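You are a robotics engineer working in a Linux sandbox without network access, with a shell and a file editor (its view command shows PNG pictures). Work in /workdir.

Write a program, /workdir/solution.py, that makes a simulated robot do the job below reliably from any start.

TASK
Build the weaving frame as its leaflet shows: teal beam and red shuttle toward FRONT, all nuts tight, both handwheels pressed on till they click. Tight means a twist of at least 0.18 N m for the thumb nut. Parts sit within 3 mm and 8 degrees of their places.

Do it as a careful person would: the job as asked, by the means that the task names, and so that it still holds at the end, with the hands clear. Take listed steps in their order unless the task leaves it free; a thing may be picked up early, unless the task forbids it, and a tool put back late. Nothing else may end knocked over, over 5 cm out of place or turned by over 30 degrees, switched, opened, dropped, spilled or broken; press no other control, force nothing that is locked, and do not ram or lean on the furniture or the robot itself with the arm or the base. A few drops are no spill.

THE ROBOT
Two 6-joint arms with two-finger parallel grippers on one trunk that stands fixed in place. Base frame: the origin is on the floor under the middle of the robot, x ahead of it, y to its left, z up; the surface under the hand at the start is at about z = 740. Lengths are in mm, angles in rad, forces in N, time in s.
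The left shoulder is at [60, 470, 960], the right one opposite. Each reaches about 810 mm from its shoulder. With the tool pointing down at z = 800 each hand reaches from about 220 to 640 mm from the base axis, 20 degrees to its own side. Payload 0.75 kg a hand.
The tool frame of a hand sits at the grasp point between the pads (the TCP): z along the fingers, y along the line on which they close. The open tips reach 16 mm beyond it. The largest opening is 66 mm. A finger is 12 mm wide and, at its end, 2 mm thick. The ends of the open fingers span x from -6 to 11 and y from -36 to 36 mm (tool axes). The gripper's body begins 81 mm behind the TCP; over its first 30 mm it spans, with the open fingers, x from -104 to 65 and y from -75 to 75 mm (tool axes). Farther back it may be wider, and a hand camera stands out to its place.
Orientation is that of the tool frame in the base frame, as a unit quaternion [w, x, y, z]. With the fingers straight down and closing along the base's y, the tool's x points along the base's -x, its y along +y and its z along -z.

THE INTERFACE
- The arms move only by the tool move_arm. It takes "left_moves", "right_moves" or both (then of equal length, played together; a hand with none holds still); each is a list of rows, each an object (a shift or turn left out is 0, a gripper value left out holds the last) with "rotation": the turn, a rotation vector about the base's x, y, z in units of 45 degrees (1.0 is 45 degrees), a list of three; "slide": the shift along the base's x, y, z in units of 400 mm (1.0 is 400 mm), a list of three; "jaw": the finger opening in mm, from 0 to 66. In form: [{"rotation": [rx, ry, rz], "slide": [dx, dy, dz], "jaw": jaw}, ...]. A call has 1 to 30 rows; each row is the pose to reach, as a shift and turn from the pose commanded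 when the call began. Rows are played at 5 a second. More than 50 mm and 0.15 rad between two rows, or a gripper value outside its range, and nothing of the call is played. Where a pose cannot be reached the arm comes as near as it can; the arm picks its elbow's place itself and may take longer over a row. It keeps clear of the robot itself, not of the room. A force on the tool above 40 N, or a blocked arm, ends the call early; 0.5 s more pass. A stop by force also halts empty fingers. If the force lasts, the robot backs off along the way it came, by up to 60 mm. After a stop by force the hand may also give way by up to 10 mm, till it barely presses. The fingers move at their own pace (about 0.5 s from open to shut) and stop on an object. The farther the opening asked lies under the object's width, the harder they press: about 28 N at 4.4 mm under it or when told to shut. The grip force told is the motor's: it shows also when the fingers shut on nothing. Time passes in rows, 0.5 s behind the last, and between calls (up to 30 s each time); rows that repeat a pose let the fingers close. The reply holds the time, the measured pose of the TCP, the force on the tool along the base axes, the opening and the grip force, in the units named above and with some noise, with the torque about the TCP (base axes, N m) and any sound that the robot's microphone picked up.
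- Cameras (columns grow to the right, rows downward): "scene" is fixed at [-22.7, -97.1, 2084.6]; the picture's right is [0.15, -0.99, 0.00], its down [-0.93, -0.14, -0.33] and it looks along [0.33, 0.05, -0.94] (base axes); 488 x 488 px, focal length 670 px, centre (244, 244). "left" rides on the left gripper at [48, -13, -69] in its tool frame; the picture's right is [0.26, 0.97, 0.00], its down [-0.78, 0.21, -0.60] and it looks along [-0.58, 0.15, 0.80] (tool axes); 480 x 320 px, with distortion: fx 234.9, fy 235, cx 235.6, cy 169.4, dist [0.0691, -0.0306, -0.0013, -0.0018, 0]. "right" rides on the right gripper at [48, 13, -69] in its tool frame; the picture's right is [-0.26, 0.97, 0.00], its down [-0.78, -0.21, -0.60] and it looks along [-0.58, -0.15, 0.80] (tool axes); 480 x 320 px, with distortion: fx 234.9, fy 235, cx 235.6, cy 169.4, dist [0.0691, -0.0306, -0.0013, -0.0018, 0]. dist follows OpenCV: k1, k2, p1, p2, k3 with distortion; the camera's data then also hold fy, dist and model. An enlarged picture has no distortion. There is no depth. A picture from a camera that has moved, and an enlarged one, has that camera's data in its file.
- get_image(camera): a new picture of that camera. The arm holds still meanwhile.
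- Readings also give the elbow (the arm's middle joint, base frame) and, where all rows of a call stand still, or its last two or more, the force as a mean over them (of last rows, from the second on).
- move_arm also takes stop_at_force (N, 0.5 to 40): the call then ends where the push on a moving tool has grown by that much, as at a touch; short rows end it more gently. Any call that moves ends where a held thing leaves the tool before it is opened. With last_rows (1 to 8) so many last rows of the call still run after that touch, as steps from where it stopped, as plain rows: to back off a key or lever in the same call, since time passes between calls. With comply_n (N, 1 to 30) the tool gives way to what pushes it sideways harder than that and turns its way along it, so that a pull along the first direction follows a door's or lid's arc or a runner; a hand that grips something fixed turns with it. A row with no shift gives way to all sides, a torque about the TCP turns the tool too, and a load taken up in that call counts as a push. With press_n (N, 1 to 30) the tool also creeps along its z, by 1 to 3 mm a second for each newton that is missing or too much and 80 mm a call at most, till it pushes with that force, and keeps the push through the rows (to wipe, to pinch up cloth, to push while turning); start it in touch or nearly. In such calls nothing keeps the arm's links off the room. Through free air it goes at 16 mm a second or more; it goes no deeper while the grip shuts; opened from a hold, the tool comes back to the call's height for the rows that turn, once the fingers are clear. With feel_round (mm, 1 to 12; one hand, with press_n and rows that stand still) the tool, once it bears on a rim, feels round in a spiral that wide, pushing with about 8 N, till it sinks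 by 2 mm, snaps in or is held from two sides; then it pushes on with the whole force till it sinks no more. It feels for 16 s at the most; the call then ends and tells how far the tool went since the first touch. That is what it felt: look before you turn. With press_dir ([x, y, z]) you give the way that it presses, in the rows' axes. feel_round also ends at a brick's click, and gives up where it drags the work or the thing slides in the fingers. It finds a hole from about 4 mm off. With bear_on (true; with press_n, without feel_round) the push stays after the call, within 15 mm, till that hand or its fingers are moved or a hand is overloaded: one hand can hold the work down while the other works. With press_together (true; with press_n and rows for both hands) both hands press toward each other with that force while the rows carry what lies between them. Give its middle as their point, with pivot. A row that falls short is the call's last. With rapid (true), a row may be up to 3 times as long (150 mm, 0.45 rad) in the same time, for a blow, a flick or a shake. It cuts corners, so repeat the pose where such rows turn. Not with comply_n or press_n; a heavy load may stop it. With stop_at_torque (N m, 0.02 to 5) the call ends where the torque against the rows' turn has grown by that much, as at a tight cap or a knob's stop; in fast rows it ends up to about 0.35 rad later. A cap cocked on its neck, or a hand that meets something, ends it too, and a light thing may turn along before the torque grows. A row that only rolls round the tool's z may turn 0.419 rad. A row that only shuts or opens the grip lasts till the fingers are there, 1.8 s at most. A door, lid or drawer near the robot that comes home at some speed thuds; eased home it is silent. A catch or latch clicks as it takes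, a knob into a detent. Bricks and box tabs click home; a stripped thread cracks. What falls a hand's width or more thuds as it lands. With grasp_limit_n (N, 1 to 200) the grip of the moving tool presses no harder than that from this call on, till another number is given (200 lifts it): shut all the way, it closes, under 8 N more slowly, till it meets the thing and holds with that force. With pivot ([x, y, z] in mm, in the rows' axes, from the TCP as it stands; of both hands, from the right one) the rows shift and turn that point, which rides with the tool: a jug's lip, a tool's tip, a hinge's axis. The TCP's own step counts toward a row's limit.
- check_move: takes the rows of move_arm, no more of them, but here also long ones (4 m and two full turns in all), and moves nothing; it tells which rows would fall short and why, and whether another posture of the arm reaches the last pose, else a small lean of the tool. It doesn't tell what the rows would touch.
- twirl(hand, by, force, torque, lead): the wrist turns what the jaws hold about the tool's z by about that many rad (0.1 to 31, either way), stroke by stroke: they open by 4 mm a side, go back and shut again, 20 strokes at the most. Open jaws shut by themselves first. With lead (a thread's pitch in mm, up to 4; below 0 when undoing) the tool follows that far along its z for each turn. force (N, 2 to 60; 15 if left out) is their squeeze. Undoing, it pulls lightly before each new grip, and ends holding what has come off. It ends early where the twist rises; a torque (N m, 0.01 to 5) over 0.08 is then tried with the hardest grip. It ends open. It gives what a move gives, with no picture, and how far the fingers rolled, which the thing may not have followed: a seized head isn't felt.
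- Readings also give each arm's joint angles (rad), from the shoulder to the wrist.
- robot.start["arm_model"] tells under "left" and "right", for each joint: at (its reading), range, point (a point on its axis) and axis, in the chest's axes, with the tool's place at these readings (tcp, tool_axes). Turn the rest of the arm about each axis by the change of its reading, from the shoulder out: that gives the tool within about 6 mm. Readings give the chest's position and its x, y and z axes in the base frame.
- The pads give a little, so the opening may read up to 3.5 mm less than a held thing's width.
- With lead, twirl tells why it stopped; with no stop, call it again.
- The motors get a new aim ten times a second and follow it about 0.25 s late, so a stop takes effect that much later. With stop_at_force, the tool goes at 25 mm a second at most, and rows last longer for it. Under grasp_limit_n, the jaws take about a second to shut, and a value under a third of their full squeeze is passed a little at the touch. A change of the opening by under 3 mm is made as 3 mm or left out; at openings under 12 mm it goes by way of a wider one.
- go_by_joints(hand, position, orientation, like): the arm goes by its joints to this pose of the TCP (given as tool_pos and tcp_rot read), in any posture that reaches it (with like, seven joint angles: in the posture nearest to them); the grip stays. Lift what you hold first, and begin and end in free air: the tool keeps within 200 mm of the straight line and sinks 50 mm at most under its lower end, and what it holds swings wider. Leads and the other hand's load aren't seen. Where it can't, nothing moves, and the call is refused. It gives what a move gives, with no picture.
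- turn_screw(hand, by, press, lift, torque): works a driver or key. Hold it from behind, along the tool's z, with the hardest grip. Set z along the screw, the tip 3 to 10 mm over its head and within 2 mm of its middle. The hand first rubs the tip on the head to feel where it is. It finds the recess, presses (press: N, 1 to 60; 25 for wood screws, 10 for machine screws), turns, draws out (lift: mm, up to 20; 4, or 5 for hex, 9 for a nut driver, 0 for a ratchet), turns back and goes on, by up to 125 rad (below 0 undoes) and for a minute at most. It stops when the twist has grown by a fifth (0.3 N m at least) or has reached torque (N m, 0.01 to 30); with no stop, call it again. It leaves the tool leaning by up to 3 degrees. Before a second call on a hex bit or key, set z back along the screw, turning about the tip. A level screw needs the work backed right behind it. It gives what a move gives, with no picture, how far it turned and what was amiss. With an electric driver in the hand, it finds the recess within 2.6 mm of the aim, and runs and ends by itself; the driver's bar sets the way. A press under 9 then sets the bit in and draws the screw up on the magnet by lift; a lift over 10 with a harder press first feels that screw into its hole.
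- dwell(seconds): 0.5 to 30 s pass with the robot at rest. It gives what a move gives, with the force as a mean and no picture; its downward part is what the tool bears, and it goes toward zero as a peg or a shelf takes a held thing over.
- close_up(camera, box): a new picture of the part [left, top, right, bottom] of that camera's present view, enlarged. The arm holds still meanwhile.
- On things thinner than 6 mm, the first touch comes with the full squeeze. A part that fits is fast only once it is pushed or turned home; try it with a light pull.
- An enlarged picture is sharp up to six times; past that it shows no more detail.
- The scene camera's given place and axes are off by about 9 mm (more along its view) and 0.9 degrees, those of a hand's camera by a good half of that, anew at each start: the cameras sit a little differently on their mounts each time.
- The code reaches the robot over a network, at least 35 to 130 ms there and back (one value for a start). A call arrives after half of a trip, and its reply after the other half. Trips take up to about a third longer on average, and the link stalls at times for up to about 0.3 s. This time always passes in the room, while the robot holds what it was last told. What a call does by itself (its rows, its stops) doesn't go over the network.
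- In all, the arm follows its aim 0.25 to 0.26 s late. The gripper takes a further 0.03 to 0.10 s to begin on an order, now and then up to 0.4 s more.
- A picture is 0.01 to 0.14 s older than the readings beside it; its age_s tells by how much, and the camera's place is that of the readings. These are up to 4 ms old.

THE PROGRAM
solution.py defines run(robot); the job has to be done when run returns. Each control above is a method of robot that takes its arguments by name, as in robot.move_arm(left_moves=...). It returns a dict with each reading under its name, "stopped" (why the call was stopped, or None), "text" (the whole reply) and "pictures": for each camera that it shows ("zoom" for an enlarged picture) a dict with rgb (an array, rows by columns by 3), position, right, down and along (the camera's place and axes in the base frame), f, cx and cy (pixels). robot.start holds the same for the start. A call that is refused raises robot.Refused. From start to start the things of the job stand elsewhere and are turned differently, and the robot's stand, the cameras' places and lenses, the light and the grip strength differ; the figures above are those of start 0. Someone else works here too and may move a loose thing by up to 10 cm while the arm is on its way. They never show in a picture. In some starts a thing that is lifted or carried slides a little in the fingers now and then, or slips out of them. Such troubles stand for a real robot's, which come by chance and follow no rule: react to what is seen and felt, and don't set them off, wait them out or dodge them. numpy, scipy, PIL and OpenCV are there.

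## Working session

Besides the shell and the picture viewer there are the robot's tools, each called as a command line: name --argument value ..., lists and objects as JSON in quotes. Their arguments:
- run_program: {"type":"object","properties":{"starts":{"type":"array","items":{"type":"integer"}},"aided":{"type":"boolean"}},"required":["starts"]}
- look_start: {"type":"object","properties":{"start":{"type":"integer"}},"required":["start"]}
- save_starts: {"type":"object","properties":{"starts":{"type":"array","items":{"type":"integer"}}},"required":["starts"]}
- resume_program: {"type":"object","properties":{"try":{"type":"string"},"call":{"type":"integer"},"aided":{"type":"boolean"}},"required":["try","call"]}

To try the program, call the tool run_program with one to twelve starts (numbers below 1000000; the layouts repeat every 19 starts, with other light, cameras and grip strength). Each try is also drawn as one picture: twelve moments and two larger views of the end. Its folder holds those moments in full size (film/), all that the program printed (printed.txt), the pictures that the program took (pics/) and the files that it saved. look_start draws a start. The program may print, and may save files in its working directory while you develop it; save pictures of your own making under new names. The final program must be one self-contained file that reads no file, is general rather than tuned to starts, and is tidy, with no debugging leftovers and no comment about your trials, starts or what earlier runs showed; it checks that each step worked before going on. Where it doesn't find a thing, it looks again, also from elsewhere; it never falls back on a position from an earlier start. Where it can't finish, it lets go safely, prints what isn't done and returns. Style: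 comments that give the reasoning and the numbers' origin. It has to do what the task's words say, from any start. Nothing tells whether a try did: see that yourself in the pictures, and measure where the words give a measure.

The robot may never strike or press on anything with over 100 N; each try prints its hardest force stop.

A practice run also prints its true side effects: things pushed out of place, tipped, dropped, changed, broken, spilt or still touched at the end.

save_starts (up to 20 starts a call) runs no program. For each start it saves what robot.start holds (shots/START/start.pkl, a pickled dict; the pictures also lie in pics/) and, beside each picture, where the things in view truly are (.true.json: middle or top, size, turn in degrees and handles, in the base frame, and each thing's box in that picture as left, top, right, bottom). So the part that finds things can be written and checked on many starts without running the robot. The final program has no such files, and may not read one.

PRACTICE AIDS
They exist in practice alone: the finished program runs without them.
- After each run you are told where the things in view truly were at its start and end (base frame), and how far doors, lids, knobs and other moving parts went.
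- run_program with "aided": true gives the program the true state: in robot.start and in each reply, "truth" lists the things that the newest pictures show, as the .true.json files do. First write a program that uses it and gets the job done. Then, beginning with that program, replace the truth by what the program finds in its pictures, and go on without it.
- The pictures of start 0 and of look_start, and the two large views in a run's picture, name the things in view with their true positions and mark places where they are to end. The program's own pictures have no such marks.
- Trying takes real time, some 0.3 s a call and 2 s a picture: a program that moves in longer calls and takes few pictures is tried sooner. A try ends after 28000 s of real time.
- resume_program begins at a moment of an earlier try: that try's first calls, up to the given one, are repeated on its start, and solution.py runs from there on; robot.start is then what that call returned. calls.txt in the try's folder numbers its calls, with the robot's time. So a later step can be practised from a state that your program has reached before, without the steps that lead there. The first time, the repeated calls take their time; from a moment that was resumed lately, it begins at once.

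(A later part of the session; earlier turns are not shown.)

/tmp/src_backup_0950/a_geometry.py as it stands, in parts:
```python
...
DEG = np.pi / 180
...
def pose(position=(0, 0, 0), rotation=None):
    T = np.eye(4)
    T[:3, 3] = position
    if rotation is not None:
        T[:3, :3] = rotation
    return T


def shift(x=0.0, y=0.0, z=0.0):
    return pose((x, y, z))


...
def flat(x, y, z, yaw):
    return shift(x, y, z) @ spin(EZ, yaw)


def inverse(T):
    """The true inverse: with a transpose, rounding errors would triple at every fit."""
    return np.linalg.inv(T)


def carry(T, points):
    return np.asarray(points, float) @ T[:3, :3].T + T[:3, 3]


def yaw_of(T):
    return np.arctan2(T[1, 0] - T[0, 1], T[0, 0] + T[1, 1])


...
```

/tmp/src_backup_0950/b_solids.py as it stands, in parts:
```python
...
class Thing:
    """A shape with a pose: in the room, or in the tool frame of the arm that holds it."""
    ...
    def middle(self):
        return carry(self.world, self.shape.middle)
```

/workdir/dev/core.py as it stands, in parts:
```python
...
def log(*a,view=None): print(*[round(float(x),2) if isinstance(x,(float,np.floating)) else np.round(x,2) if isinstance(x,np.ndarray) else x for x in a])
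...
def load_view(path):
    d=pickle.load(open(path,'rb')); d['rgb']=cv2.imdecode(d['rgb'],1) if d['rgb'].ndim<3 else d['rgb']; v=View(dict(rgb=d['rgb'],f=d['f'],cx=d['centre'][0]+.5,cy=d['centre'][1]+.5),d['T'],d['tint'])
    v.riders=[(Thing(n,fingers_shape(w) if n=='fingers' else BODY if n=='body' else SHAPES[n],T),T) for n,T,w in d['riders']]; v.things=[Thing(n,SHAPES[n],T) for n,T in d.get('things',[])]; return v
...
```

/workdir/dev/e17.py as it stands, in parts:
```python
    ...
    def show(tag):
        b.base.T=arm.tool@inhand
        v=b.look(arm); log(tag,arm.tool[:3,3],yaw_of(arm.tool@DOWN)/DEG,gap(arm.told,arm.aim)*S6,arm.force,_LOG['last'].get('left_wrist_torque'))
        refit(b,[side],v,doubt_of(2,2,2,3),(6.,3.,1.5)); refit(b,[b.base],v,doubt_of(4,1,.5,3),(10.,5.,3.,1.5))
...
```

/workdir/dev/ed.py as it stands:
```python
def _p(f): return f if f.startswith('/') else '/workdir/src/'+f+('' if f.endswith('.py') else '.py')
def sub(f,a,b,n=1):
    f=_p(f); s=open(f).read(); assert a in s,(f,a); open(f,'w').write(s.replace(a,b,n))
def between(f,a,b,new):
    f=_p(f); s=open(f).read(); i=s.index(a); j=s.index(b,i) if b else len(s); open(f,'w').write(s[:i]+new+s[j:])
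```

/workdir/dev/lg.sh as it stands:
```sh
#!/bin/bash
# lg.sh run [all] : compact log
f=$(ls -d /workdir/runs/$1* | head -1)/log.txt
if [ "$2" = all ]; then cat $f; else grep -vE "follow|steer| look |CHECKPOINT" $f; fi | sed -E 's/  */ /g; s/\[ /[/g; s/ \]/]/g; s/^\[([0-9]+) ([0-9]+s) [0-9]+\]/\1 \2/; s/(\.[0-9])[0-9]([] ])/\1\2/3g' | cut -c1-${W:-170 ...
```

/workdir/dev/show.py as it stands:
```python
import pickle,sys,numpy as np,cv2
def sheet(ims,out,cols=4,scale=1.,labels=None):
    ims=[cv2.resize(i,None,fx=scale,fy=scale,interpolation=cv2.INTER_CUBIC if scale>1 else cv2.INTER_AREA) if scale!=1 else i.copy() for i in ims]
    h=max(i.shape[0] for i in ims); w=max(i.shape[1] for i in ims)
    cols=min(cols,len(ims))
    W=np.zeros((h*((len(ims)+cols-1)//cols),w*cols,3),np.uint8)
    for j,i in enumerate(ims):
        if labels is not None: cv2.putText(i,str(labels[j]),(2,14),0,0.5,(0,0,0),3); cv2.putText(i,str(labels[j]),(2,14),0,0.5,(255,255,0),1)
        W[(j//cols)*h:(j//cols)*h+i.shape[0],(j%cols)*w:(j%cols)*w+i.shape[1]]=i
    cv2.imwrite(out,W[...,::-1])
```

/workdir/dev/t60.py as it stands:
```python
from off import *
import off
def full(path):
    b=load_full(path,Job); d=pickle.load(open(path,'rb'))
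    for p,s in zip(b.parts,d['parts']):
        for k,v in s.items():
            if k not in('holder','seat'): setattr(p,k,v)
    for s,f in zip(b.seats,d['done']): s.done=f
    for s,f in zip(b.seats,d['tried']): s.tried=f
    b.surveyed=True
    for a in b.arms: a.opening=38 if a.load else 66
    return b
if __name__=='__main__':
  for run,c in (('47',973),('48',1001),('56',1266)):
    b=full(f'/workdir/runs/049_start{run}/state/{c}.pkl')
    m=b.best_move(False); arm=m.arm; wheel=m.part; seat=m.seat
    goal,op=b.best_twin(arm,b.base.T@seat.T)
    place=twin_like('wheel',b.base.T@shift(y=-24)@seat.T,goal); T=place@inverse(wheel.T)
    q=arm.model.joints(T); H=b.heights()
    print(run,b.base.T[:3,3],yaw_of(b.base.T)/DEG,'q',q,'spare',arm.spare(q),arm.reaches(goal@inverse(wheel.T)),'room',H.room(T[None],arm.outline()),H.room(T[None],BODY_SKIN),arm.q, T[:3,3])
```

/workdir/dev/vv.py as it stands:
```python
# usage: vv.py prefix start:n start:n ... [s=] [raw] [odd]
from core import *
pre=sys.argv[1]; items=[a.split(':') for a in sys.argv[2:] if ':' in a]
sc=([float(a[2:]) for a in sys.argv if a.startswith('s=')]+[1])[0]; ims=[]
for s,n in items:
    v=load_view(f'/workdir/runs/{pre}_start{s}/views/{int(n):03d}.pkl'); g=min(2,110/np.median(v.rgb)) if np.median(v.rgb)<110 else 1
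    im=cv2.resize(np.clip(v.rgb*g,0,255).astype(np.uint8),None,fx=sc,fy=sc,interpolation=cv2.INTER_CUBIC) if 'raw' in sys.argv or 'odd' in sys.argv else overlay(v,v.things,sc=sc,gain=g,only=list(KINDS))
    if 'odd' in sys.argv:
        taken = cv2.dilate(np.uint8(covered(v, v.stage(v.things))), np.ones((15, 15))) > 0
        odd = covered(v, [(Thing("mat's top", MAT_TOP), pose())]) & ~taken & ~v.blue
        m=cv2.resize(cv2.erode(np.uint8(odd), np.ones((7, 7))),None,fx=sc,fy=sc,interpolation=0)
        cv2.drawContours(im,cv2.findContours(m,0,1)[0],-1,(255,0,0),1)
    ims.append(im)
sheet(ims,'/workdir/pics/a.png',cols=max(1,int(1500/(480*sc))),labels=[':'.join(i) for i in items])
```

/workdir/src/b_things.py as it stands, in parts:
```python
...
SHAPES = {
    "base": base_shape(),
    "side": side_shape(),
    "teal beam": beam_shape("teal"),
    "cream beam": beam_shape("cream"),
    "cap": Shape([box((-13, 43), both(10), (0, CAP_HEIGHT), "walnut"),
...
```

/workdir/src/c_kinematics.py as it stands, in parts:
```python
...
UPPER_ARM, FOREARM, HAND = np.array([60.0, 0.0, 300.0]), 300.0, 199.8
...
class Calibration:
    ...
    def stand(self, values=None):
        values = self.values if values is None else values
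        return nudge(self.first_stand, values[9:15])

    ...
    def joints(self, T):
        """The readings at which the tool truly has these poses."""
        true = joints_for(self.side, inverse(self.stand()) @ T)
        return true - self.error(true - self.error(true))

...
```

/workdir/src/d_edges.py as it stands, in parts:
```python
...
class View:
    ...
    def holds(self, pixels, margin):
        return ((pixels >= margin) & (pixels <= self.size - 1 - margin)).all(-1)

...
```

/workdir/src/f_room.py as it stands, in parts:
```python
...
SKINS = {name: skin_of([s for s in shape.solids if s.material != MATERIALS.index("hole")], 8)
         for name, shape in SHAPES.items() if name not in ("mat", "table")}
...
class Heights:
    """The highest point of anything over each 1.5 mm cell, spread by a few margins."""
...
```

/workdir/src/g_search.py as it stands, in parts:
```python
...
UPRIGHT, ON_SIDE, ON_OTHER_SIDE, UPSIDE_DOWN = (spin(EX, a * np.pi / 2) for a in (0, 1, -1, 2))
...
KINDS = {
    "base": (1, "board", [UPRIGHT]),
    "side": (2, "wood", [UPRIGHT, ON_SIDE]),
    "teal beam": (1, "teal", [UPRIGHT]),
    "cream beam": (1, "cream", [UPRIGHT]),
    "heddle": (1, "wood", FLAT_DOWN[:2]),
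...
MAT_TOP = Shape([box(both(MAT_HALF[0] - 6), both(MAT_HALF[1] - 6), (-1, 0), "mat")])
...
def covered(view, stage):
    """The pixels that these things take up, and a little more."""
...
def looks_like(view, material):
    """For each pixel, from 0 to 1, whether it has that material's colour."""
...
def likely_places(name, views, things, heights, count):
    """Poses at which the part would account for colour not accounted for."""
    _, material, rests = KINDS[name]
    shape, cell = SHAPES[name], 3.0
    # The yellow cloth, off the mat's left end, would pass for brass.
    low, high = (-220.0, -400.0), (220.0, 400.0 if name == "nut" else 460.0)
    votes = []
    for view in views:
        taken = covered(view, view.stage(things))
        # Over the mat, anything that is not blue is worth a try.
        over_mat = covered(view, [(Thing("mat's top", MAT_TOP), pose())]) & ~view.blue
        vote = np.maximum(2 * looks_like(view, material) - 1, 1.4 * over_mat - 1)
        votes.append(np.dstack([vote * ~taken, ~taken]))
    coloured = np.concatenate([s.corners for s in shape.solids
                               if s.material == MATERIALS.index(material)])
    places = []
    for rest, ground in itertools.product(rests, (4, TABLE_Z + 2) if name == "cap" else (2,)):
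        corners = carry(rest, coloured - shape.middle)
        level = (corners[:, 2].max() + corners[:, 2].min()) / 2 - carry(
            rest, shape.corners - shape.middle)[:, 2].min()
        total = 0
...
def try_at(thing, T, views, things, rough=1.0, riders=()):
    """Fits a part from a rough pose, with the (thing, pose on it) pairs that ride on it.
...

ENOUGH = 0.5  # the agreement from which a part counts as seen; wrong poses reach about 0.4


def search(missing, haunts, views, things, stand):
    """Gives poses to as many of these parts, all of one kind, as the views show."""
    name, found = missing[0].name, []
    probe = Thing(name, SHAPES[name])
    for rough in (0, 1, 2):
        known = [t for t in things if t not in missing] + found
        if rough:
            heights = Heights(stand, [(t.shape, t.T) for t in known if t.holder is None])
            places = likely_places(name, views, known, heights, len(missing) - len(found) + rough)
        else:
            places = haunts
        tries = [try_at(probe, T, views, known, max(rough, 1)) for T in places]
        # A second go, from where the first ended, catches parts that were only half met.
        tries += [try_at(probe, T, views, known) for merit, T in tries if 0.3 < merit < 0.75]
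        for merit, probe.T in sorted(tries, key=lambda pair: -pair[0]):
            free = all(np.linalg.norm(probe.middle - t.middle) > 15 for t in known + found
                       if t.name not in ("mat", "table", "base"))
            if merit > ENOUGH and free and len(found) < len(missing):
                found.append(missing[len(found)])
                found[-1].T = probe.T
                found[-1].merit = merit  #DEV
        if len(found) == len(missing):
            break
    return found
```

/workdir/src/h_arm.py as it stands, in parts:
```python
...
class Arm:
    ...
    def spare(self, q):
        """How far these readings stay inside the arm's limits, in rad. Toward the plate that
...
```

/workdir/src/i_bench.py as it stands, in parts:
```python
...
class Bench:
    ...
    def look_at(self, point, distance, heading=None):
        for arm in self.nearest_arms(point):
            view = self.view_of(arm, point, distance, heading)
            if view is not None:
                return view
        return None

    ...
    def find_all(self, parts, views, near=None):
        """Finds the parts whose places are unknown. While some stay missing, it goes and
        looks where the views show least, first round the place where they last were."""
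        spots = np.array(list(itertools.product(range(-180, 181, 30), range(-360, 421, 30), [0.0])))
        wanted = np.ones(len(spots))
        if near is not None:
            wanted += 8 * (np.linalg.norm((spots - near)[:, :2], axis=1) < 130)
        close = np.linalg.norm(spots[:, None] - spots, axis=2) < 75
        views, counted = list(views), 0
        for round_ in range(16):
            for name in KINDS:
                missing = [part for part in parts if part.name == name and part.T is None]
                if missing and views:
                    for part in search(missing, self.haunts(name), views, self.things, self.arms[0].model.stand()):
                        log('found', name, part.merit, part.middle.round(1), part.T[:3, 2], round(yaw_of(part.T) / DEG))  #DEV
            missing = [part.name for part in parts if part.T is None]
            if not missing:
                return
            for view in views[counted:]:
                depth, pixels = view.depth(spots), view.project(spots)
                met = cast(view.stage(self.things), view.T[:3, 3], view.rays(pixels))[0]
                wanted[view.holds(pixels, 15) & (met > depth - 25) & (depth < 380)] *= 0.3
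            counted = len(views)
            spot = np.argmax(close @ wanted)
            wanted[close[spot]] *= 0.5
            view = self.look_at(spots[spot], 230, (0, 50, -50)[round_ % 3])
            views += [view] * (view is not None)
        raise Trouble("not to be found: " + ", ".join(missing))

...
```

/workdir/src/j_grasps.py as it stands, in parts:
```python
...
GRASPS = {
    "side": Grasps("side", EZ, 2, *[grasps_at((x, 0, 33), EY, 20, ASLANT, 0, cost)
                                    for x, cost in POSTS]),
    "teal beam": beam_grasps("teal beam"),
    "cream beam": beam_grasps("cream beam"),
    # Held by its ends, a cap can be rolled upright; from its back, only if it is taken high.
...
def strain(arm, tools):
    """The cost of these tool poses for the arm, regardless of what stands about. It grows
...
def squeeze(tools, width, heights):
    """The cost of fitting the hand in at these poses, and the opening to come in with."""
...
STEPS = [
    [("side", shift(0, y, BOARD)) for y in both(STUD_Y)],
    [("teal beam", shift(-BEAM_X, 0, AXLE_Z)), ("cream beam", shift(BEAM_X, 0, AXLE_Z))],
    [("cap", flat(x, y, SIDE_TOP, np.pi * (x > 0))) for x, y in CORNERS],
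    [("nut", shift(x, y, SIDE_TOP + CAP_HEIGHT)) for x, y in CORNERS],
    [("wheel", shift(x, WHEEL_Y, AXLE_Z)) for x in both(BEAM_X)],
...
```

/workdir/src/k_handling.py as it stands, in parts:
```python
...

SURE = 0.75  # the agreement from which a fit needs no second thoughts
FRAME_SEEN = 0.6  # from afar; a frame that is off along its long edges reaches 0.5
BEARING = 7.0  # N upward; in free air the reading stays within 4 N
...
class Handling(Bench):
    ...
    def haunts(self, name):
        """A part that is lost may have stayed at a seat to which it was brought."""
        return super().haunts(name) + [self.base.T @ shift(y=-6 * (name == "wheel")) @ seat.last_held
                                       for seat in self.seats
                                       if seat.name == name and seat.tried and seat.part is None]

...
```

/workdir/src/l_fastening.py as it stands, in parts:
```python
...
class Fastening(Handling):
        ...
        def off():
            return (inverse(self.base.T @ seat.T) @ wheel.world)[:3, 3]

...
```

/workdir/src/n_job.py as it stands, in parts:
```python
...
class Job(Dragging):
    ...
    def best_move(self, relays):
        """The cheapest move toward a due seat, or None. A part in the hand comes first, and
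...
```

View /workdir/pics/a.png

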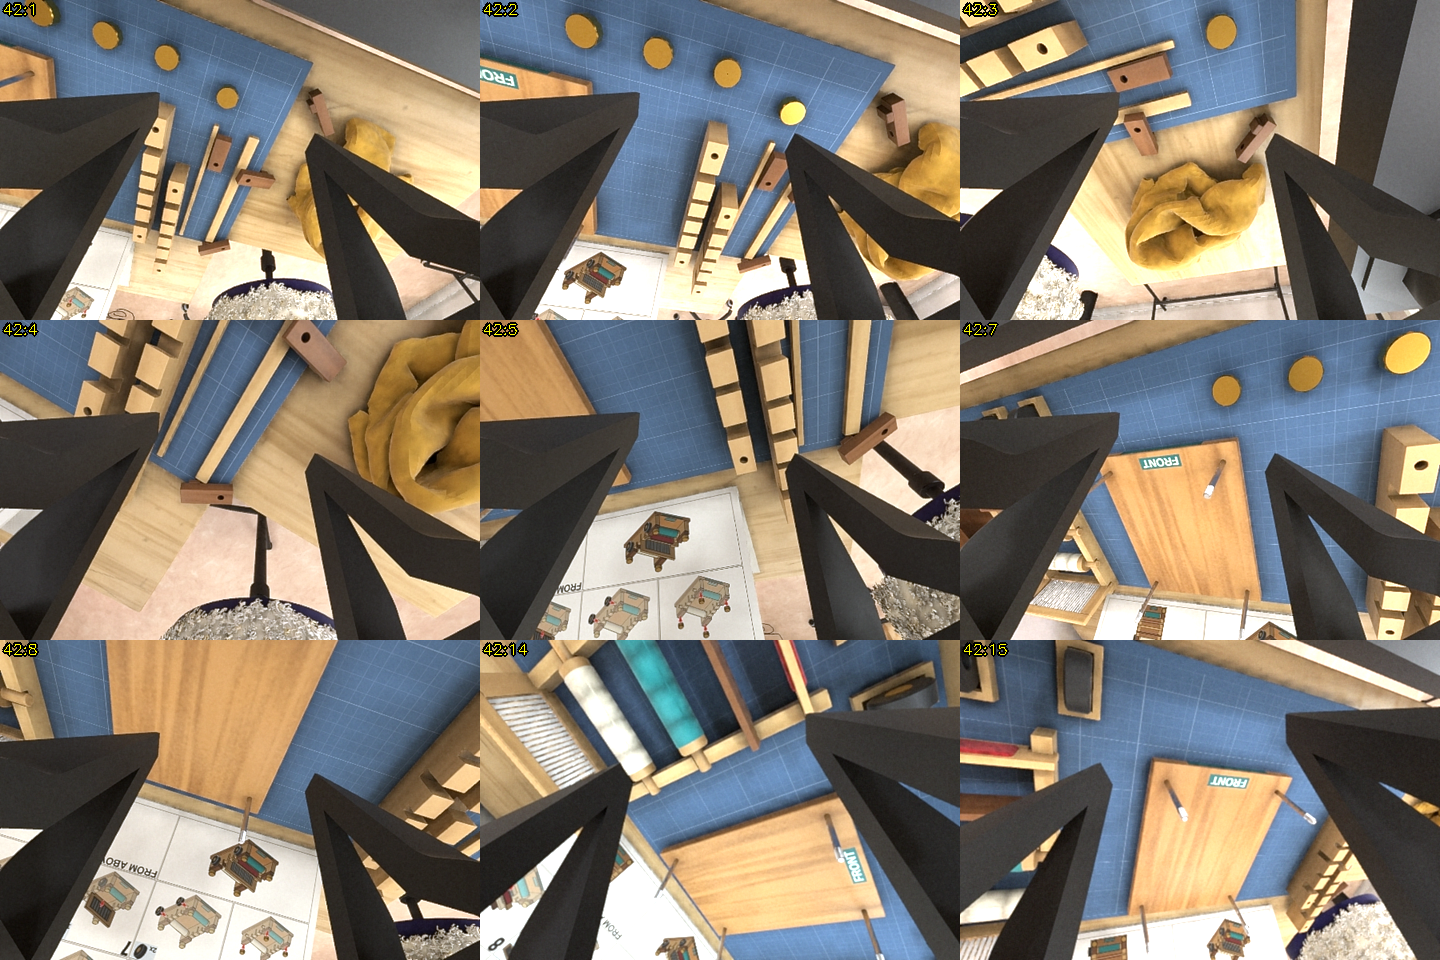

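```bash
cd /workdir/dev; ls ../runs/049_start42; cat > t74.py <<'E'
from t60 import *
run=sys.argv[1]; name=sys.argv[2]
b=full(f'/workdir/runs/049_start{run}/state/44.pkl')
vs=[load_view(f'/workdir/runs/049_start{run}/views/{n:03d}.pkl') for n in list(range(2,9))+list(range(10,17))]
known=b.fixtures+[b.base]
H=Heights(b.arms[0].model.stand(),[(t.shape,t.T) for t in known])
probe=Thing(name,SHAPES[name])
t=time.time()
for T in likely_places(name,vs,known,H,8)[::2]:
    m,P=try_at(probe,T,vs,known,1)
    print(round(m,2),T[:3,3].round(),T[2,2].round(),round(yaw_of(T)/DEG),'->',P[:3,3].round(),round(yaw_of(P)/DEG))
print(time.time()-t)
E
python t74.py 42 side;  python t74.py 40 side
```

```text
calls.txt
film
film.png
log.txt
pics
printed.txt
solution.py
state
views
0.54 [-181.    8.    0.] 1.0 92 -> [-180.    5.   -0.] 90
0.63 [-181.  -58.    0.] 1.0 92 -> [-180.  -64.   -1.] 90
0.2 [-184.  -25.   82.] 1.0 88 -> [-180.  -23.   81.] 90
0.61 [-181.   44.    0.] 1.0 92 -> [-180.   40.   -1.] 90
0.94 [ 35. 215.   0.] 1.0 0 -> [ 40. 217.  -0.] 1
0.27 [-181.  -94.    0.] 1.0 92 -> [-181. -101.    0.] 91
0.28 [-181. -130.    0.] 1.0 92 -> [-180. -131.   -0.] 90
0.11 [-184.   77.    0.] 1.0 92 -> [-182.   71.    0.] 90
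0.24 [ 17. 406.   1.] 0.0 0 -> [ 22. 406.   1.] 0
0.34 [ 39. 240.  10.] 0.0 4 -> [ 41. 251.  12.] 1
0.28 [-16. 402.  10.] 0.0 0 -> [-16. 405.  10.] 0
0.21 [ 53. 406.   1.] 0.0 0 -> [ 58. 406.   1.] 0
0.23 [ -78. -398.   10.] 0.0 176 -> [ -73. -404.   11.] -180
0.26 [ 81. 240.  10.] 0.0 4 -> [ 75. 251.  10.] 3
0.35 [  38. -360.    1.] 0.0 0 -> [  46. -359.    1.] 1
0.23 [ -42. -401.   10.] 0.0 176 -> [ -47. -404.   10.] -180
2.1158323287963867
0.95 [ 38. 218.   0.] 1.0 0 -> [ 40. 217.   0.] 1
0.47 [ 32. 152.   0.] 1.0 176 -> [ 27. 155.   0.] 179
0.56 [ 74. 218.   0.] 1.0 0 -> [ 71. 218.   0.] 1
0.58 [ 68. 152.   0.] 1.0 176 -> [ 71. 155.   0.] 179
0.11 [-184.  -22.    0.] 1.0 88 -> [-186.  -20.   -0.] 86
0.12 [-184.   14.    0.] 1.0 92 -> [-183.   13.   -1.] 90
0.29 [-181.  -55.    0.] 1.0 92 -> [-180.  -56.    0.] 91
0.47 [  5. 215.   0.] 1.0 4 -> [  7. 217.   0.] 1
0.3 [ 32. 406.   1.] 0.0 0 -> [ 33. 405.   1.] 0
0.23 [-16. 406.   1.] 0.0 0 -> [-18. 406.   1.] 0
0.15 [-79. 406.   1.] 0.0 0 -> [-80. 406.   1.] 0
0.17 [ 36. 133.  10.] 0.0 176 -> [ 39. 136.  11.] 179
0.13 [ 75. 130.  10.] 0.0 176 -> [ 79. 136.  11.] 179
0.28 [ -81. -398.   10.] 0.0 176 -> [ -75. -404.   10.] -180
0.25 [ 81. 190.  10.] 0.0 176 -> [ 86. 184.  12.] -179
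0.18 [ -42. -401.   10.] 0.0 176 -> [ -47. -404.   10.] 180
2.166393756866455
```

```bash
cd /workdir/dev; cat > /tmp/x.py <<'E'
from ed import *
sub('g_search','''        # Over the mat, anything that is not blue is worth a try.
        over_mat = covered(view, [(Thing("mat's top", MAT_TOP), pose())]) & ~view.blue
        vote = np.maximum(2 * looks_like(view, material) - 1, 1.4 * over_mat - 1)
''','''        # Over the mat, anything that is not blue is worth a try; beside it, all is pale wood.
        over_mat = covered(view, [(Thing("mat's top", MAT_TOP), pose())]) & ~view.blue
        telling = np.where(over_mat | (material not in ("wood", "board")), 2, 1)
        vote = np.maximum(telling * looks_like(view, material) - 1, 1.4 * over_mat - 1)
''')
between('g_search','ENOUGH = 0.5',None,'''ENOUGH = 0.5  # the agreement from which a part counts as seen; wrong poses reach about 0.4
SURE = 0.75  # from here on, a fit needs no second thoughts


def overlaps(thing, other):
    """Whether a good part of one thing's surface would lie inside the other."""
    points = carry(inverse(other.T) @ thing.T, SKINS[thing.name])
    inside = [(points @ solid.normals.T - solid.offsets).max(1) < 1.5 for solid in other.shape.solids]
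    return np.any(inside, 0).mean() > 0.3


def search(missing, haunts, views, things, stand, enough):
    """Gives poses to as many of these parts, all of one kind, as the views show. Returns
    the places where something like them shows, but not well enough."""
    name, found, hints = missing[0].name, [], []
    probe = Thing(name, SHAPES[name])
    for rough in (0, 1, 2):
        known = [t for t in things if t not in missing] + found
        if rough:
            heights = Heights(stand, [(t.shape, t.T) for t in known if t.holder is None])
            places = likely_places(name, views, known, heights, len(missing) - len(found) + rough)
        else:
            places = haunts
        tries = [try_at(probe, T, views, known, max(rough, 1)) for T in places]
        # A second go, from where the first ended, catches parts that were only half met.
        # Along a side, the slots repeat, and its colour leaves open by how many it is off.
        slips = (-60, -45, -30, -15, 0, 15, 30, 45, 60) if name == "side" else (0,)
        tries += [try_at(probe, T @ shift(slip), views, known)
                  for merit, T in tries if 0.3 < merit < SURE for slip in slips]
        for merit, probe.T in sorted(tries, key=lambda pair: -pair[0]):
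            if merit < ENOUGH or len(found) == len(missing):
                break
            if any(overlaps(probe, t) for t in known + found if t.name not in ("mat", "table", "base")):
                continue
            if rough and merit < enough:
                hints.append(probe.middle)
            else:
                found.append(missing[len(found)])
                found[-1].T = probe.T
                log('found', name, merit, probe.middle.round(1), probe.T[:3, 2], round(yaw_of(probe.T) / DEG))  #DEV
        if len(found) == len(missing):
            return []
    return hints
''')
sub('k_handling','''SURE = 0.75  # the agreement from which a fit needs no second thoughts
''','')
between('i_bench','        for round_ in range(16):','            missing = [part.name for part in parts if part.T is None]','''        for round_ in range(18):
            hints = []
            for name in KINDS:
                missing = [part for part in parts if part.name == name and part.T is None]
                if missing and views:
                    hints += search(missing, self.haunts(name), views, self.things, self.arms[0].model.stand(),
                                    max(0.7 - 0.05 * round_, ENOUGH))
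''')
sub('i_bench','''            view = self.look_at(spots[spot], 230, (0, 50, -50)[round_ % 3])
''','''            target = hints[0] if hints and round_ % 2 == 0 else spots[spot]
            view = self.look_at(target, 230, (0, 50, -50)[round_ % 3])
''')
sub('i_bench','''            wanted[close[spot]] *= 0.5
''','')
sub('i_bench','''            view = self.look_at(target, 230,''','''            wanted[np.linalg.norm(spots - target, axis=1) < 75] *= 0.5
            view = self.look_at(target, 230,''')
sub('i_bench','''looks where the views show least, first round the place where they last were."""''','''looks at doubtful matches and where the views show least, first round the place where
        they last were. With more views, it is content with weaker matches."""''')
E
PYTHONPATH=. python /tmp/x.py; cat > t75.py <<'E'
from t60 import *
import core
for run in sys.argv[1:]:
    st=sorted(int(os.path.basename(p)[:-4]) for p in glob.glob(f'/workdir/runs/049_start{run}/state/*.pkl'))[0]
    b=full(f'/workdir/runs/049_start{run}/state/{st}.pkl')
    old={p:p.T for p in b.parts}
    vs=[load_view(f'/workdir/runs/049_start{run}/views/{n:03d}.pkl') for n in list(range(2,9))+list(range(10,17))]
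    for p in b.parts: p.T=None
    t=time.time(); out=[]
    core.log=lambda *a,**k: out.append(f'{a[1][:4]}:{a[2]:.2f}')
    for name in KINDS:
        miss=[p for p in b.parts if p.name==name]
        h=search(miss,b.haunts(name),vs,b.things,b.arms[0].model.stand(),0.7)
        for p in miss:
            if p.T is None: out.append(f'MISSING {name} {np.round(h).tolist()}')
            elif min(np.linalg.norm(p.middle-carry(T,p.shape.middle)) for q,T in old.items() if q.name==name)>2: out.append(f'NEW {name} {p.middle.round()}')
    print(run,round(time.time()-t),' '.join(out))
E
python t75.py 42 40 38 39 41 43 > /tmp/a.txt & python t75.py 45 47 48 51 53 56; wait; cat /tmp/a.txt
```

```text
45 17 base:0.96 side:1.00 side:0.96 teal:0.86 crea:0.94 hedd:0.80 shut:0.82 shed:0.93 whee:0.85 whee:0.69 nut:0.91 nut:0.87 nut:0.82 nut:0.82 cap:1.13 cap:1.08 cap:1.03 cap:0.90
47 21 base:0.87 side:1.02 side:0.99 teal:0.81 crea:0.89 hedd:0.79 shut:0.77 shed:0.91 whee:0.79 whee:0.72 nut:0.88 nut:0.86 nut:0.83 nut:0.81 cap:1.06 cap:1.03 cap:0.96 cap:0.70
48 16 base:0.88 side:1.01 side:0.97 teal:0.88 crea:0.90 hedd:0.79 shut:0.85 shed:0.88 whee:0.86 whee:0.70 nut:0.88 nut:0.87 nut:0.82 nut:0.79 cap:1.06 cap:0.99 cap:0.99 cap:0.99
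51 16 base:0.93 side:1.03 side:0.98 teal:0.75 crea:0.95 hedd:0.79 shut:0.82 shed:0.89 whee:0.79 whee:0.71 nut:0.90 nut:0.86 nut:0.84 nut:0.84 cap:1.06 cap:1.04 cap:0.93 cap:0.83
53 15 base:0.89 side:0.94 side:0.93 teal:0.84 crea:0.88 hedd:0.71 shut:0.83 shed:0.94 whee:0.80 whee:0.78 nut:0.86 nut:0.86 nut:0.80 nut:0.80 cap:1.02 cap:1.01 cap:0.89 cap:0.71
56 13 base:0.91 side:1.01 side:1.00 teal:0.90 crea:0.91 hedd:0.84 shut:0.86 shed:0.93 whee:0.89 whee:0.84 nut:0.88 nut:0.87 nut:0.83 nut:0.76 cap:1.03 cap:0.97 cap:0.93 cap:0.89
42 26 base:0.95 side:0.95 side:0.92 NEW side [ 40. 217.  22.] NEW side [120. 257.  22.] teal:0.88 crea:0.90 hedd:0.77 shut:0.83 shed:0.87 whee:0.80 whee:0.67 nut:0.83 nut:0.80 nut:0.80 nut:0.76 cap:1.00 cap:0.98 cap:0.96 cap:0.91
40 19 base:0.87 side:0.98 side:0.98 NEW side [ 40. 155.  23.] teal:0.91 crea:0.95 hedd:0.80 shut:0.82 shed:0.94 whee:0.87 whee:0.81 nut:0.88 nut:0.85 nut:0.84 nut:0.81 cap:0.98 cap:0.96 cap:0.87 cap:0.86
38 19 base:0.93 side:1.04 side:1.04 teal:0.92 crea:0.96 hedd:0.80 shut:0.87 shed:0.92 whee:0.94 whee:0.82 nut:0.88 nut:0.87 nut:0.84 nut:0.83 cap:1.09 cap:1.08 cap:1.06 cap:1.05
39 19 base:0.84 side:1.03 side:0.97 teal:0.83 crea:0.93 hedd:0.76 shut:0.74 shed:0.87 whee:0.74 whee:0.64 nut:0.88 nut:0.86 nut:0.84 nut:0.80 cap:1.04 cap:1.00 cap:0.98 cap:0.96
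41 13 base:0.92 side:1.03 side:1.01 teal:0.88 crea:0.96 hedd:0.79 shut:0.85 shed:0.95 whee:0.93 whee:0.81 nut:0.90 nut:0.84 nut:0.82 nut:0.81 cap:1.09 cap:1.06 cap:1.04 cap:0.91
43 13 base:0.89 side:1.04 side:0.99 teal:0.86 crea:0.87 hedd:0.73 shut:0.83 shed:0.83 whee:0.79 whee:0.69 nut:0.90 nut:0.86 nut:0.82 nut:0.78 cap:1.09 cap:0.94 cap:0.91 cap:0.89
```

```bash
cd /workdir/dev; cat > /tmp/x.py <<'E'
from ed import *
between('g_search','def overlaps(thing, other):','def search(','''def overlaps(thing, other):
    """Whether a good part of one thing would lie inside the other."""
    points = carry(inverse(other.T) @ thing.T, 0.7 * SKINS[thing.name] + 0.3 * thing.shape.middle)
    inside = [(points @ solid.normals.T < solid.offsets).all(1) for solid in other.shape.solids]
    return np.any(inside, 0).mean() > 0.3


''')
E
PYTHONPATH=. python /tmp/x.py; cat > t76.py <<'E'
from t60 import *
th=[Thing(n,SHAPES[n],T) for st in STEPS for n,T in st]
def frac(thing,other):
    points = carry(inverse(other.T) @ thing.T, 0.7 * SKINS[thing.name] + 0.3 * thing.shape.middle)
    return np.any([(points @ solid.normals.T < solid.offsets).all(1) for solid in other.shape.solids],0).mean()
print({(a.name,b.name):round(frac(a,b),2) for a in th for b in th if a is not b and frac(a,b)>0})
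for n in KINDS:
    a=Thing(n,SHAPES[n],pose()); print(n,[round(frac(a,Thing(n,SHAPES[n],T)),2) for T in (pose(),shift(3,3),shift(10),shift(0,10),shift(60),pose(a.shape.middle)@ON_SIDE@pose(-a.shape.middle))])
b=full('/workdir/runs/049_start42/state/44.pkl')
s=[p for p in b.parts if p.name=='side']; s[0].T=flat(40,217,0,0); s[1].T=flat(120,257,0,0)
m=b.best_move(False); print(m and (m.cost,m.arm.name,m.part.middle)); 
for p in s: print([holds(a,'side',[p.T],b.heights([p]))[0].min() for a in b.arms])
E
python t76.py; W=150 ./lg.sh 049_start51 | grep -n "TROUBLE\|MOVE\|found cap" | head -30
```

```text
{('side', 'teal beam'): np.float64(0.0), ('side', 'cream beam'): np.float64(0.0), ('side', 'heddle'): np.float64(0.05), ('side', 'shuttle'): np.float64(0.01), ('side', 'shed stick'): np.float64(0.01), ('cap', 'side'): np.float64(0.07), ('wheel', 'teal beam'): np.float64(0.2), ('wheel', 'cream beam'): np.float64(0.2)}
base [np.float64(0.24), np.float64(0.24), np.float64(0.24), np.float64(0.24), np.float64(0.17), np.float64(0.03)]
side [np.float64(0.9), np.float64(0.62), np.float64(0.88), np.float64(0.44), np.float64(0.77), np.float64(0.58)]
teal beam [np.float64(1.0), np.float64(0.99), np.float64(0.66), np.float64(1.0), np.float64(0.0), np.float64(0.28)]
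cream beam [np.float64(1.0), np.float64(0.99), np.float64(0.66), np.float64(1.0), np.float64(0.0), np.float64(0.28)]
heddle [np.float64(1.0), np.float64(0.56), np.float64(0.0), np.float64(1.0), np.float64(0.0), np.float64(0.66)]
shuttle [np.float64(1.0), np.float64(0.72), np.float64(0.0), np.float64(1.0), np.float64(0.0), np.float64(0.3)]
shed stick [np.float64(1.0), np.float64(0.49), np.float64(0.0), np.float64(1.0), np.float64(0.0), np.float64(0.32)]
wheel [np.float64(1.0), np.float64(0.78), np.float64(0.76), np.float64(0.28), np.float64(0.0), np.float64(0.59)]
nut [np.float64(1.0), np.float64(0.89), np.float64(0.5), np.float64(0.55), np.float64(0.0), np.float64(0.93)]
cap [np.float64(0.93), np.float64(0.64), np.float64(0.7), np.float64(0.46), np.float64(0.0), np.float64(0.75)]
(np.float64(2.4722656278363973), 'left', array([ 40. , 217. ,  22.5]))
[np.float64(0.38632827015467675), np.float64(inf)]
[np.float64(0.38632827015467675), np.float64(inf)]
17:44 63s found cap 1.03 [-95.2 316.6 7.2] [0.11 -0.0 0.9] 149
18:44 63s found cap 0.91 [158.7 316. 8.] [0.38 -0.1 0.9] -152
19:44 63s found cap 0.89 [-14. 293.4 9.6] [-0.01 0.1 0.9] 19
20:44 63s found cap 0.81 [-28.7 375.5 -0.6] [-0.13 0.0 0.9] -8
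21:44 63s MOVE side right 2.82 to [0. 70.] lean [0.5 0. -0.87]
45:86 134s TROUBLE the fingers did not get round the base
48:92 142s MOVE side left 5.4 to [35.5 157.51 0.03] lean [0.5 0. -0.8]
58:110 170s MOVE side right 2.79 to [0. -70.] lean [0.5 0. -0.87]
82:158 230s MOVE teal beam right 2.16 to [-66. 0.] lean [0. 0.26 -0.9]
106:201 278s MOVE cream beam right 2.23 to [66. 0.] lean [0. 0.26 -0.9]
134:253 329s MOVE cap left 3.71 to [-95. 70.] lean [0.71 0. -0.7]
155:292 374s MOVE nut right 2.16 to [-128.46 -334.8 0.0] lean [0.2 0. -0.9]
166:310 408s MOVE nut right 2.28 to [-130.13 -268.4 0.0] lean [0.2 0. -0.9]
177:327 441s MOVE nut right 2.45 to [66.26 -265.5 0.0] lean [0.2 0. -0.9]
187:343 468s MOVE cap right 8.87 to [-95. -70.] lean [0. -0.71 -0.7]
250:453 572s TROUBLE the cap does not go in
254:460 587s MOVE cap right 5.38 to [95. -70.] lean [0. -0.71 -0.7]
321:576 714s MOVE cap left 3.38 to [-95. -70.] lean [0. -0.26 -0.9]
367:643 798s MOVE cap left 14.73 to [80.96 233.8 10.] lean [0. 0.8 -0.5]
369:646 807s TROUBLE the cap is not where it was
374:656 829s found cap 0.53 [221.6 311.3 -1.6] [-0.12 0.0 0.9] 14
375:656 829s TROUBLE no way to bring the cap to its place
378:661 870s TROUBLE no way to bring the cap to its place
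381:665 904s TROUBLE no way to bring the cap to its place
384:669 937s TROUBLE no way to bring the cap to its place
387:673 971s TROUBLE no way to bring the cap to its place
390:677 1004s TROUBLE no way to bring the cap to its place
393:681 1038s TROUBLE no way to bring the cap to its place
396:685 1072s TROUBLE no way to bring the cap to its place
399:689 1105s TROUBLE no way to bring the cap to its place
```

```bash
cd /workdir/dev; cat > t77.py <<'E'
from t60 import *
b=full('/workdir/runs/049_start51/state/378.pkl')
print([a.shoulder for a in b.arms], b.base.T[:3,3], HAND)
for p in b.loose: print(p.name,p.middle.round(),p.T[:3,2].round(2),round(yaw_of(p.T)/DEG))
c=[p for p in b.loose if p.name=='cap'][0]; G=GRASPS['cap']; H=b.heights([c]); a=b.arms[0]
tools=c.T@G.poses
for k,T in enumerate(tools):
    if T[2,2]<-.3 and abs(T[2,1])<.55:
        q=a.model.joints(T); print(k,G.widths[k],T[:3,2].round(2),T[:3,0].round(1),'spare',a.spare(q).round(2),q.round(2),strain(a,T[None]).round(1),squeeze(T[None],G.widths[k],H)[0])
E
python t77.py; python vv.py 049 51:$(grep -B30 "found cap 0.53" ../runs/049_start51/log.txt | grep -oE "#[0-9]+ look" | tail -1 | tr -dc 0-9) s=2
```

```text
Traceback (most recent call last):
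  File "/workdir/dev/t77.py", line 2, in <module>
    b=full('/workdir/runs/049_start51/state/378.pkl')
  File "/workdir/dev/t60.py", line 4, in full
    b=load_full(path,Job); d=pickle.load(open(path,'rb'))
  File "/workdir/dev/off.py", line 20, in load_full
    b=load_bench(path,cls); d=pickle.load(open(path,'rb'))
  File "/workdir/dev/off.py", line 5, in load_bench
    d=pickle.load(open(path,'rb')); cls=cls or Bench
                  ~~~~^^^^^^^^^^^
FileNotFoundError: [Errno 2] No such file or directory: '/workdir/runs/049_start51/state/378.pkl'
```

View /workdir/pics/a.png

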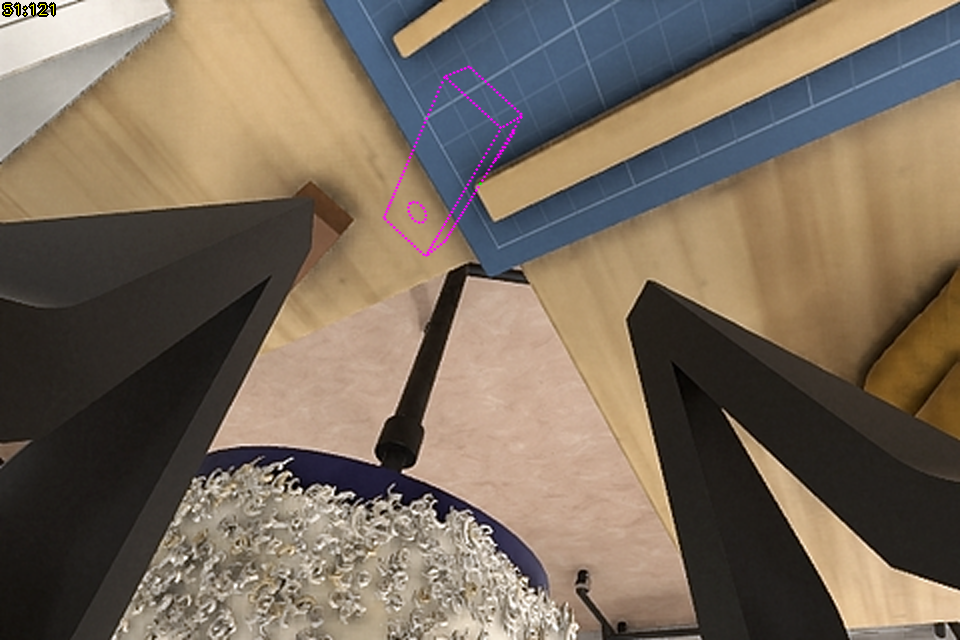

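```bash
cd /workdir/dev; ls ../runs/049_start51/state | sort -n | tail -14 | tr '\n' ' '; sed -i 's/378.pkl/661.pkl/' t77.py; python t77.py
```

```text
643.pkl 646.pkl 656.pkl 661.pkl 665.pkl 669.pkl 673.pkl 677.pkl 681.pkl 685.pkl 689.pkl 705.pkl 709.pkl 713.pkl [array([-415.22228036,  598.12506659,  210.80746426]), array([-417.39233024, -337.25789384,  210.89824736])] [-80.2048798  109.44507429   0.09159897] 199.8
heddle [ 148. -245.   47.] [ 0. -0.  1.] 0
shuttle [ -75. -245.   25.] [-0.    0.01  1.  ] 0
shed stick [ -29. -245.   25.] [-0.02  0.01  1.  ] -1
wheel [-134. -150.   23.] [-0.    0.01  1.  ] 0
wheel [-134. -220.   23.] [0.   0.01 1.  ] 0
nut [-129. -336.    8.] [-0.02 -0.01  1.  ] -133
nut [  64. -267.    9.] [ 0.01 -0.01  1.  ] -21
nut [-130. -268.    9.] [-0.   -0.05  1.  ] -84
nut [-125.  270.    8.] [-0. -0.  1.] 178
cap [222. 311.  -2.] [-0.12  0.06  0.99] 14
14 20 [ 0.9   0.18 -0.41] [-0.4 -0.2 -0.9] spare -0.02 [ 0.62  1.21  0.95 -1.56  0.7   2.04] [inf] [inf]
15 20 [ 0.9   0.18 -0.41] [0.4 0.2 0.9] spare -0.03 [ 0.63  1.22  0.95 -1.57  0.7  -1.09] [inf] [inf]
16 20 [ 0.77  0.13 -0.63] [-0.6 -0.2 -0.8] spare 0.02 [ 0.58  1.17  0.87 -1.02  0.62  1.52] [2.5] [inf]
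17 20 [ 0.77  0.13 -0.63] [0.6 0.2 0.8] spare 0.02 [ 0.58  1.17  0.89 -1.04  0.62 -1.59] [1.7] [inf]
18 20 [ 0.59  0.07 -0.81] [-0.8 -0.2 -0.6] spare -0.05 [ 0.52  1.24  0.57 -0.46  0.82  0.97] [inf] [0.]
19 20 [ 0.59  0.07 -0.81] [0.8 0.2 0.6] spare -0.03 [ 0.53  1.22  0.63 -0.48  0.79 -2.14] [inf] [0.]
20 20 [ 0.37  0.   -0.93] [-0.9 -0.2 -0.4] spare -0.12 [ 0.47  1.31  0.35 -0.16  1.12  0.71] [inf] [0.]
21 20 [ 0.37  0.   -0.93] [0.9 0.2 0.4] spare -0.13 [ 0.47  1.32  0.35 -0.16  1.11 -2.42] [inf] [0.]
22 20 [ 0.12 -0.06 -0.99] [-1.  -0.2 -0.1] spare -0.1 [0.41 1.29 0.35 0.03 1.33 0.6 ] [inf] [0.]
23 20 [ 0.12 -0.06 -0.99] [1.  0.2 0.1] spare -0.11 [ 0.42  1.3   0.35  0.03  1.33 -2.54] [inf] [0.]
24 20 [-0.13 -0.12 -0.98] [-1.  -0.2  0.2] spare -0.11 [0.37 1.3  0.35 0.19 1.54 0.54] [inf] [0.]
25 20 [-0.13 -0.12 -0.98] [ 1.   0.2 -0.2] spare -0.11 [ 0.37  1.3   0.35  0.19  1.54 -2.6 ] [inf] [0.]
26 20 [-0.38 -0.17 -0.91] [-0.9 -0.2  0.4] spare -0.13 [0.33 1.32 0.35 0.33 1.75 0.51] [inf] [0.]
27 20 [-0.38 -0.17 -0.91] [ 0.9  0.2 -0.4] spare -0.13 [ 0.33  1.32  0.35  0.33  1.75 -2.63] [inf] [0.]
28 20 [-0.6  -0.21 -0.77] [-0.8 -0.1  0.6] spare -0.17 [0.3  1.36 0.35 0.46 1.95 0.51] [inf] [0.]
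29 20 [-0.6  -0.21 -0.77] [ 0.8  0.1 -0.6] spare -0.16 [ 0.3   1.35  0.35  0.46  1.95 -2.62] [inf] [0.]
30 20 [-0.77 -0.24 -0.59] [-0.6 -0.1  0.8] spare -0.21 [0.28 1.4  0.35 0.6  2.13 0.55] [inf] [inf]
31 20 [-0.77 -0.24 -0.59] [ 0.6  0.1 -0.8] spare -0.21 [ 0.28  1.4   0.35  0.6   2.14 -2.58] [inf] [0.]
32 20 [-0.9  -0.25 -0.36] [-0.4 -0.   0.9] spare -0.26 [0.27 1.45 0.35 0.77 2.31 0.63] [inf] [inf]
33 20 [-0.9  -0.25 -0.36] [ 0.4  0.  -0.9] spare -0.26 [ 0.27  1.45  0.35  0.77  2.31 -2.51] [inf] [inf]
62 56 [ 0.26 -0.87 -0.42] [-0.   0.4 -0.9] spare -0.25 [ 0.17  1.44  0.46  1.28  0.98 -1.87] [inf] [inf]
63 56 [ 0.26 -0.87 -0.42] [ 0.  -0.4  0.9] spare -0.27 [0.16 1.46 0.44 1.28 0.99 1.26] [inf] [inf]
64 56 [ 0.25 -0.73 -0.64] [-0.1  0.6 -0.8] spare -0.19 [ 0.22  1.38  0.42  0.91  0.96 -1.58] [inf] [0.3]
65 56 [ 0.25 -0.73 -0.64] [ 0.1 -0.6  0.8] spare -0.19 [0.21 1.38 0.44 0.93 0.96 1.54] [inf] [inf]
66 56 [ 0.22 -0.54 -0.81] [-0.1  0.8 -0.6] spare -0.16 [ 0.28  1.35  0.35  0.56  1.05 -1.3 ] [inf] [0.]
67 56 [ 0.22 -0.54 -0.81] [ 0.1 -0.8  0.6] spare -0.17 [0.27 1.36 0.35 0.57 1.05 1.83] [inf] [inf]
68 56 [ 0.18 -0.31 -0.93] [-0.2  0.9 -0.3] spare -0.12 [ 0.35  1.31  0.35  0.27  1.17 -1.1 ] [inf] [0.]
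69 56 [ 0.18 -0.31 -0.93] [ 0.2 -0.9  0.3] spare -0.13 [0.34 1.32 0.35 0.27 1.17 2.03] [inf] [0.]
70 56 [ 0.12 -0.06 -0.99] [-0.2  1.  -0.1] spare -0.1 [ 0.42  1.29  0.35  0.03  1.33 -0.96] [inf] [0.]
71 56 [ 0.12 -0.06 -0.99] [ 0.2 -1.   0.1] spare -0.11 [0.41 1.3  0.35 0.03 1.33 2.17] [inf] [0.]
72 56 [ 0.06  0.19 -0.98] [-0.3  1.   0.2] spare -0.11 [ 0.48  1.3   0.35 -0.17  1.5  -0.88] [inf] [inf]
73 56 [ 0.06  0.19 -0.98] [ 0.3 -1.  -0.2] spare -0.11 [ 0.47  1.3   0.35 -0.17  1.5   2.26] [inf] [0.]
74 56 [-0.01  0.43 -0.9 ] [-0.3  0.9  0.4] spare -0.13 [ 0.53  1.32  0.35 -0.35  1.68 -0.83] [inf] [inf]
75 56 [-0.01  0.43 -0.9 ] [ 0.3 -0.9 -0.4] spare -0.13 [ 0.53  1.32  0.35 -0.35  1.68  2.3 ] [inf] [inf]
76 56 [-0.08  0.64 -0.76] [-0.3  0.7  0.6] spare -0.17 [ 0.57  1.36  0.35 -0.52  1.85 -0.82] [inf] [inf]
77 56 [-0.08  0.64 -0.76] [ 0.3 -0.7 -0.6] spare -0.16 [ 0.57  1.35  0.35 -0.52  1.85  2.31] [inf] [inf]
78 56 [-0.14  0.81 -0.57] [-0.2  0.5  0.8] spare -0.22 [ 0.6   1.41  0.35 -0.69  2.02 -0.84] [inf] [inf]
79 56 [-0.14  0.81 -0.57] [ 0.2 -0.5 -0.8] spare -0.21 [ 0.59  1.4   0.35 -0.7   2.02  2.29] [inf] [inf]
80 56 [-0.19  0.92 -0.34] [-0.2  0.3  0.9] spare -0.27 [ 0.61  1.46  0.35 -0.88  2.17 -0.9 ] [inf] [inf]
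81 56 [-0.19  0.92 -0.34] [ 0.2 -0.3 -0.9] spare -0.27 [ 0.61  1.46  0.35 -0.89  2.17  2.23] [inf] [inf]
```

```bash
cd /workdir; cat src/c_kinematics.py | sed -n 1,70p
```

```text
# ======================================================================================
# The arms' geometry, from robot.start["arm_model"] and the cameras' data.
# ======================================================================================

SHOULDER = np.array([60.0, 470.0, 960.0])  # the left one; the right is its mirror image
UPPER_ARM, FOREARM, HAND = np.array([60.0, 0.0, 300.0]), 300.0, 199.8
LOWEST = np.array([-3.054, -1.815, 0.035, -3.054, -1.83, -3.054])
HIGHEST = np.array([3.054, 1.2217, 3.107, 3.054, 2.2, 3.054])
CAMERA_AT = np.array([47.8, -13.0, -69.3])  # left camera in its tool frame
CAMERA_AXES = np.array([[0.2563, 0.9666, 0], [-0.7753, 0.2055, -0.5972], [-0.5772, 0.153, 0.8021]])


def hinge(axis, angles):
    """Turns about the y (1) or z (2) axis, one matrix for each angle."""
    a, b = (axis + 1) % 3, (axis + 2) % 3
    T = np.tile(np.eye(4), np.shape(angles) + (1, 1))
    T[..., a, a] = T[..., b, b] = np.cos(angles)
    T[..., b, a], T[..., a, b] = np.sin(angles), -np.sin(angles)
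    return T


def links(side, q):
    """Shoulder, elbow, wrist and tool poses in the robot's frame; side is 1 for left."""
    shoulder = pose(SHOULDER * (1, side, 1)) @ hinge(2, -side * q[..., 0]) @ hinge(1, q[..., 1])
    elbow = shoulder @ pose(UPPER_ARM) @ hinge(1, q[..., 2])
    wrist = elbow @ shift(z=FOREARM) @ hinge(2, -side * q[..., 3]) @ hinge(1, q[..., 4])
    return shoulder, elbow, wrist, wrist @ hinge(2, -side * q[..., 5]) @ shift(z=HAND)


def joints_for(side, T):
    """Joint angles, elbow up, for tool poses in the robot's frame. A pose that is too far
    away gives a nearly straight arm."""
    w = T[..., :3, 3] - T[..., :3, 2] * HAND - SHOULDER * (1, side, 1)
    heading, out = np.arctan2(w[..., 1], w[..., 0]), np.hypot(w[..., 0], w[..., 1])
    upper, crank = np.linalg.norm(UPPER_ARM), np.arctan2(UPPER_ARM[0], UPPER_ARM[2])
    cosine = ((w ** 2).sum(-1) - upper ** 2 - FOREARM ** 2) / (2 * upper * FOREARM)
    bend = np.arccos(np.clip(cosine, -1, 0.99))
    lift = (np.arctan2(out, w[..., 2]) - crank
            - np.arctan2(FOREARM * np.sin(bend), upper + FOREARM * np.cos(bend)))
    M = hinge(1, -lift - bend - crank) @ hinge(2, -heading) @ T
    return np.stack([-side * heading, lift, bend + crank,
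                     -side * np.arctan2(M[..., 1, 2], M[..., 0, 2]),
                     np.arccos(np.clip(M[..., 2, 2], -1, 1)),
                     -side * np.arctan2(M[..., 2, 1], -M[..., 2, 0])], -1)


def nominal_mount(side):
    axes = CAMERA_AXES * (1, side, 1) * np.array([[side], [1], [1]])
    return pose(CAMERA_AT * (1, side, 1), Rotation.from_matrix(axes.T).as_matrix())


class Calibration:
    """Where an arm's tool truly is, in the mat's frame, for given joint readings.

    Unknown are a zero error for each joint, the sag of three joints under the arm's
    weight, the robot's place by the mat and the camera's seat on the gripper. They are
    fitted anew to all camera poses that have been measured on the mat's grid."""

    SPREAD = np.r_[[0.04] * 6, [0.01] * 3, 30, 30, 4, 0.004, 0.004, 0.04, [0.4] * 3, [0.004] * 3]

    def __init__(self, side, stand, mount):
        self.side, self.first_stand, self.first_mount = side, stand, mount
        self.values = np.zeros(len(self.SPREAD))
        self.doubt = np.diag(self.SPREAD ** 2)
        self.readings, self.poses, self.weights = [], [], []

    def stand(self, values=None):
        values = self.values if values is None else values
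        return nudge(self.first_stand, values[9:15])
```

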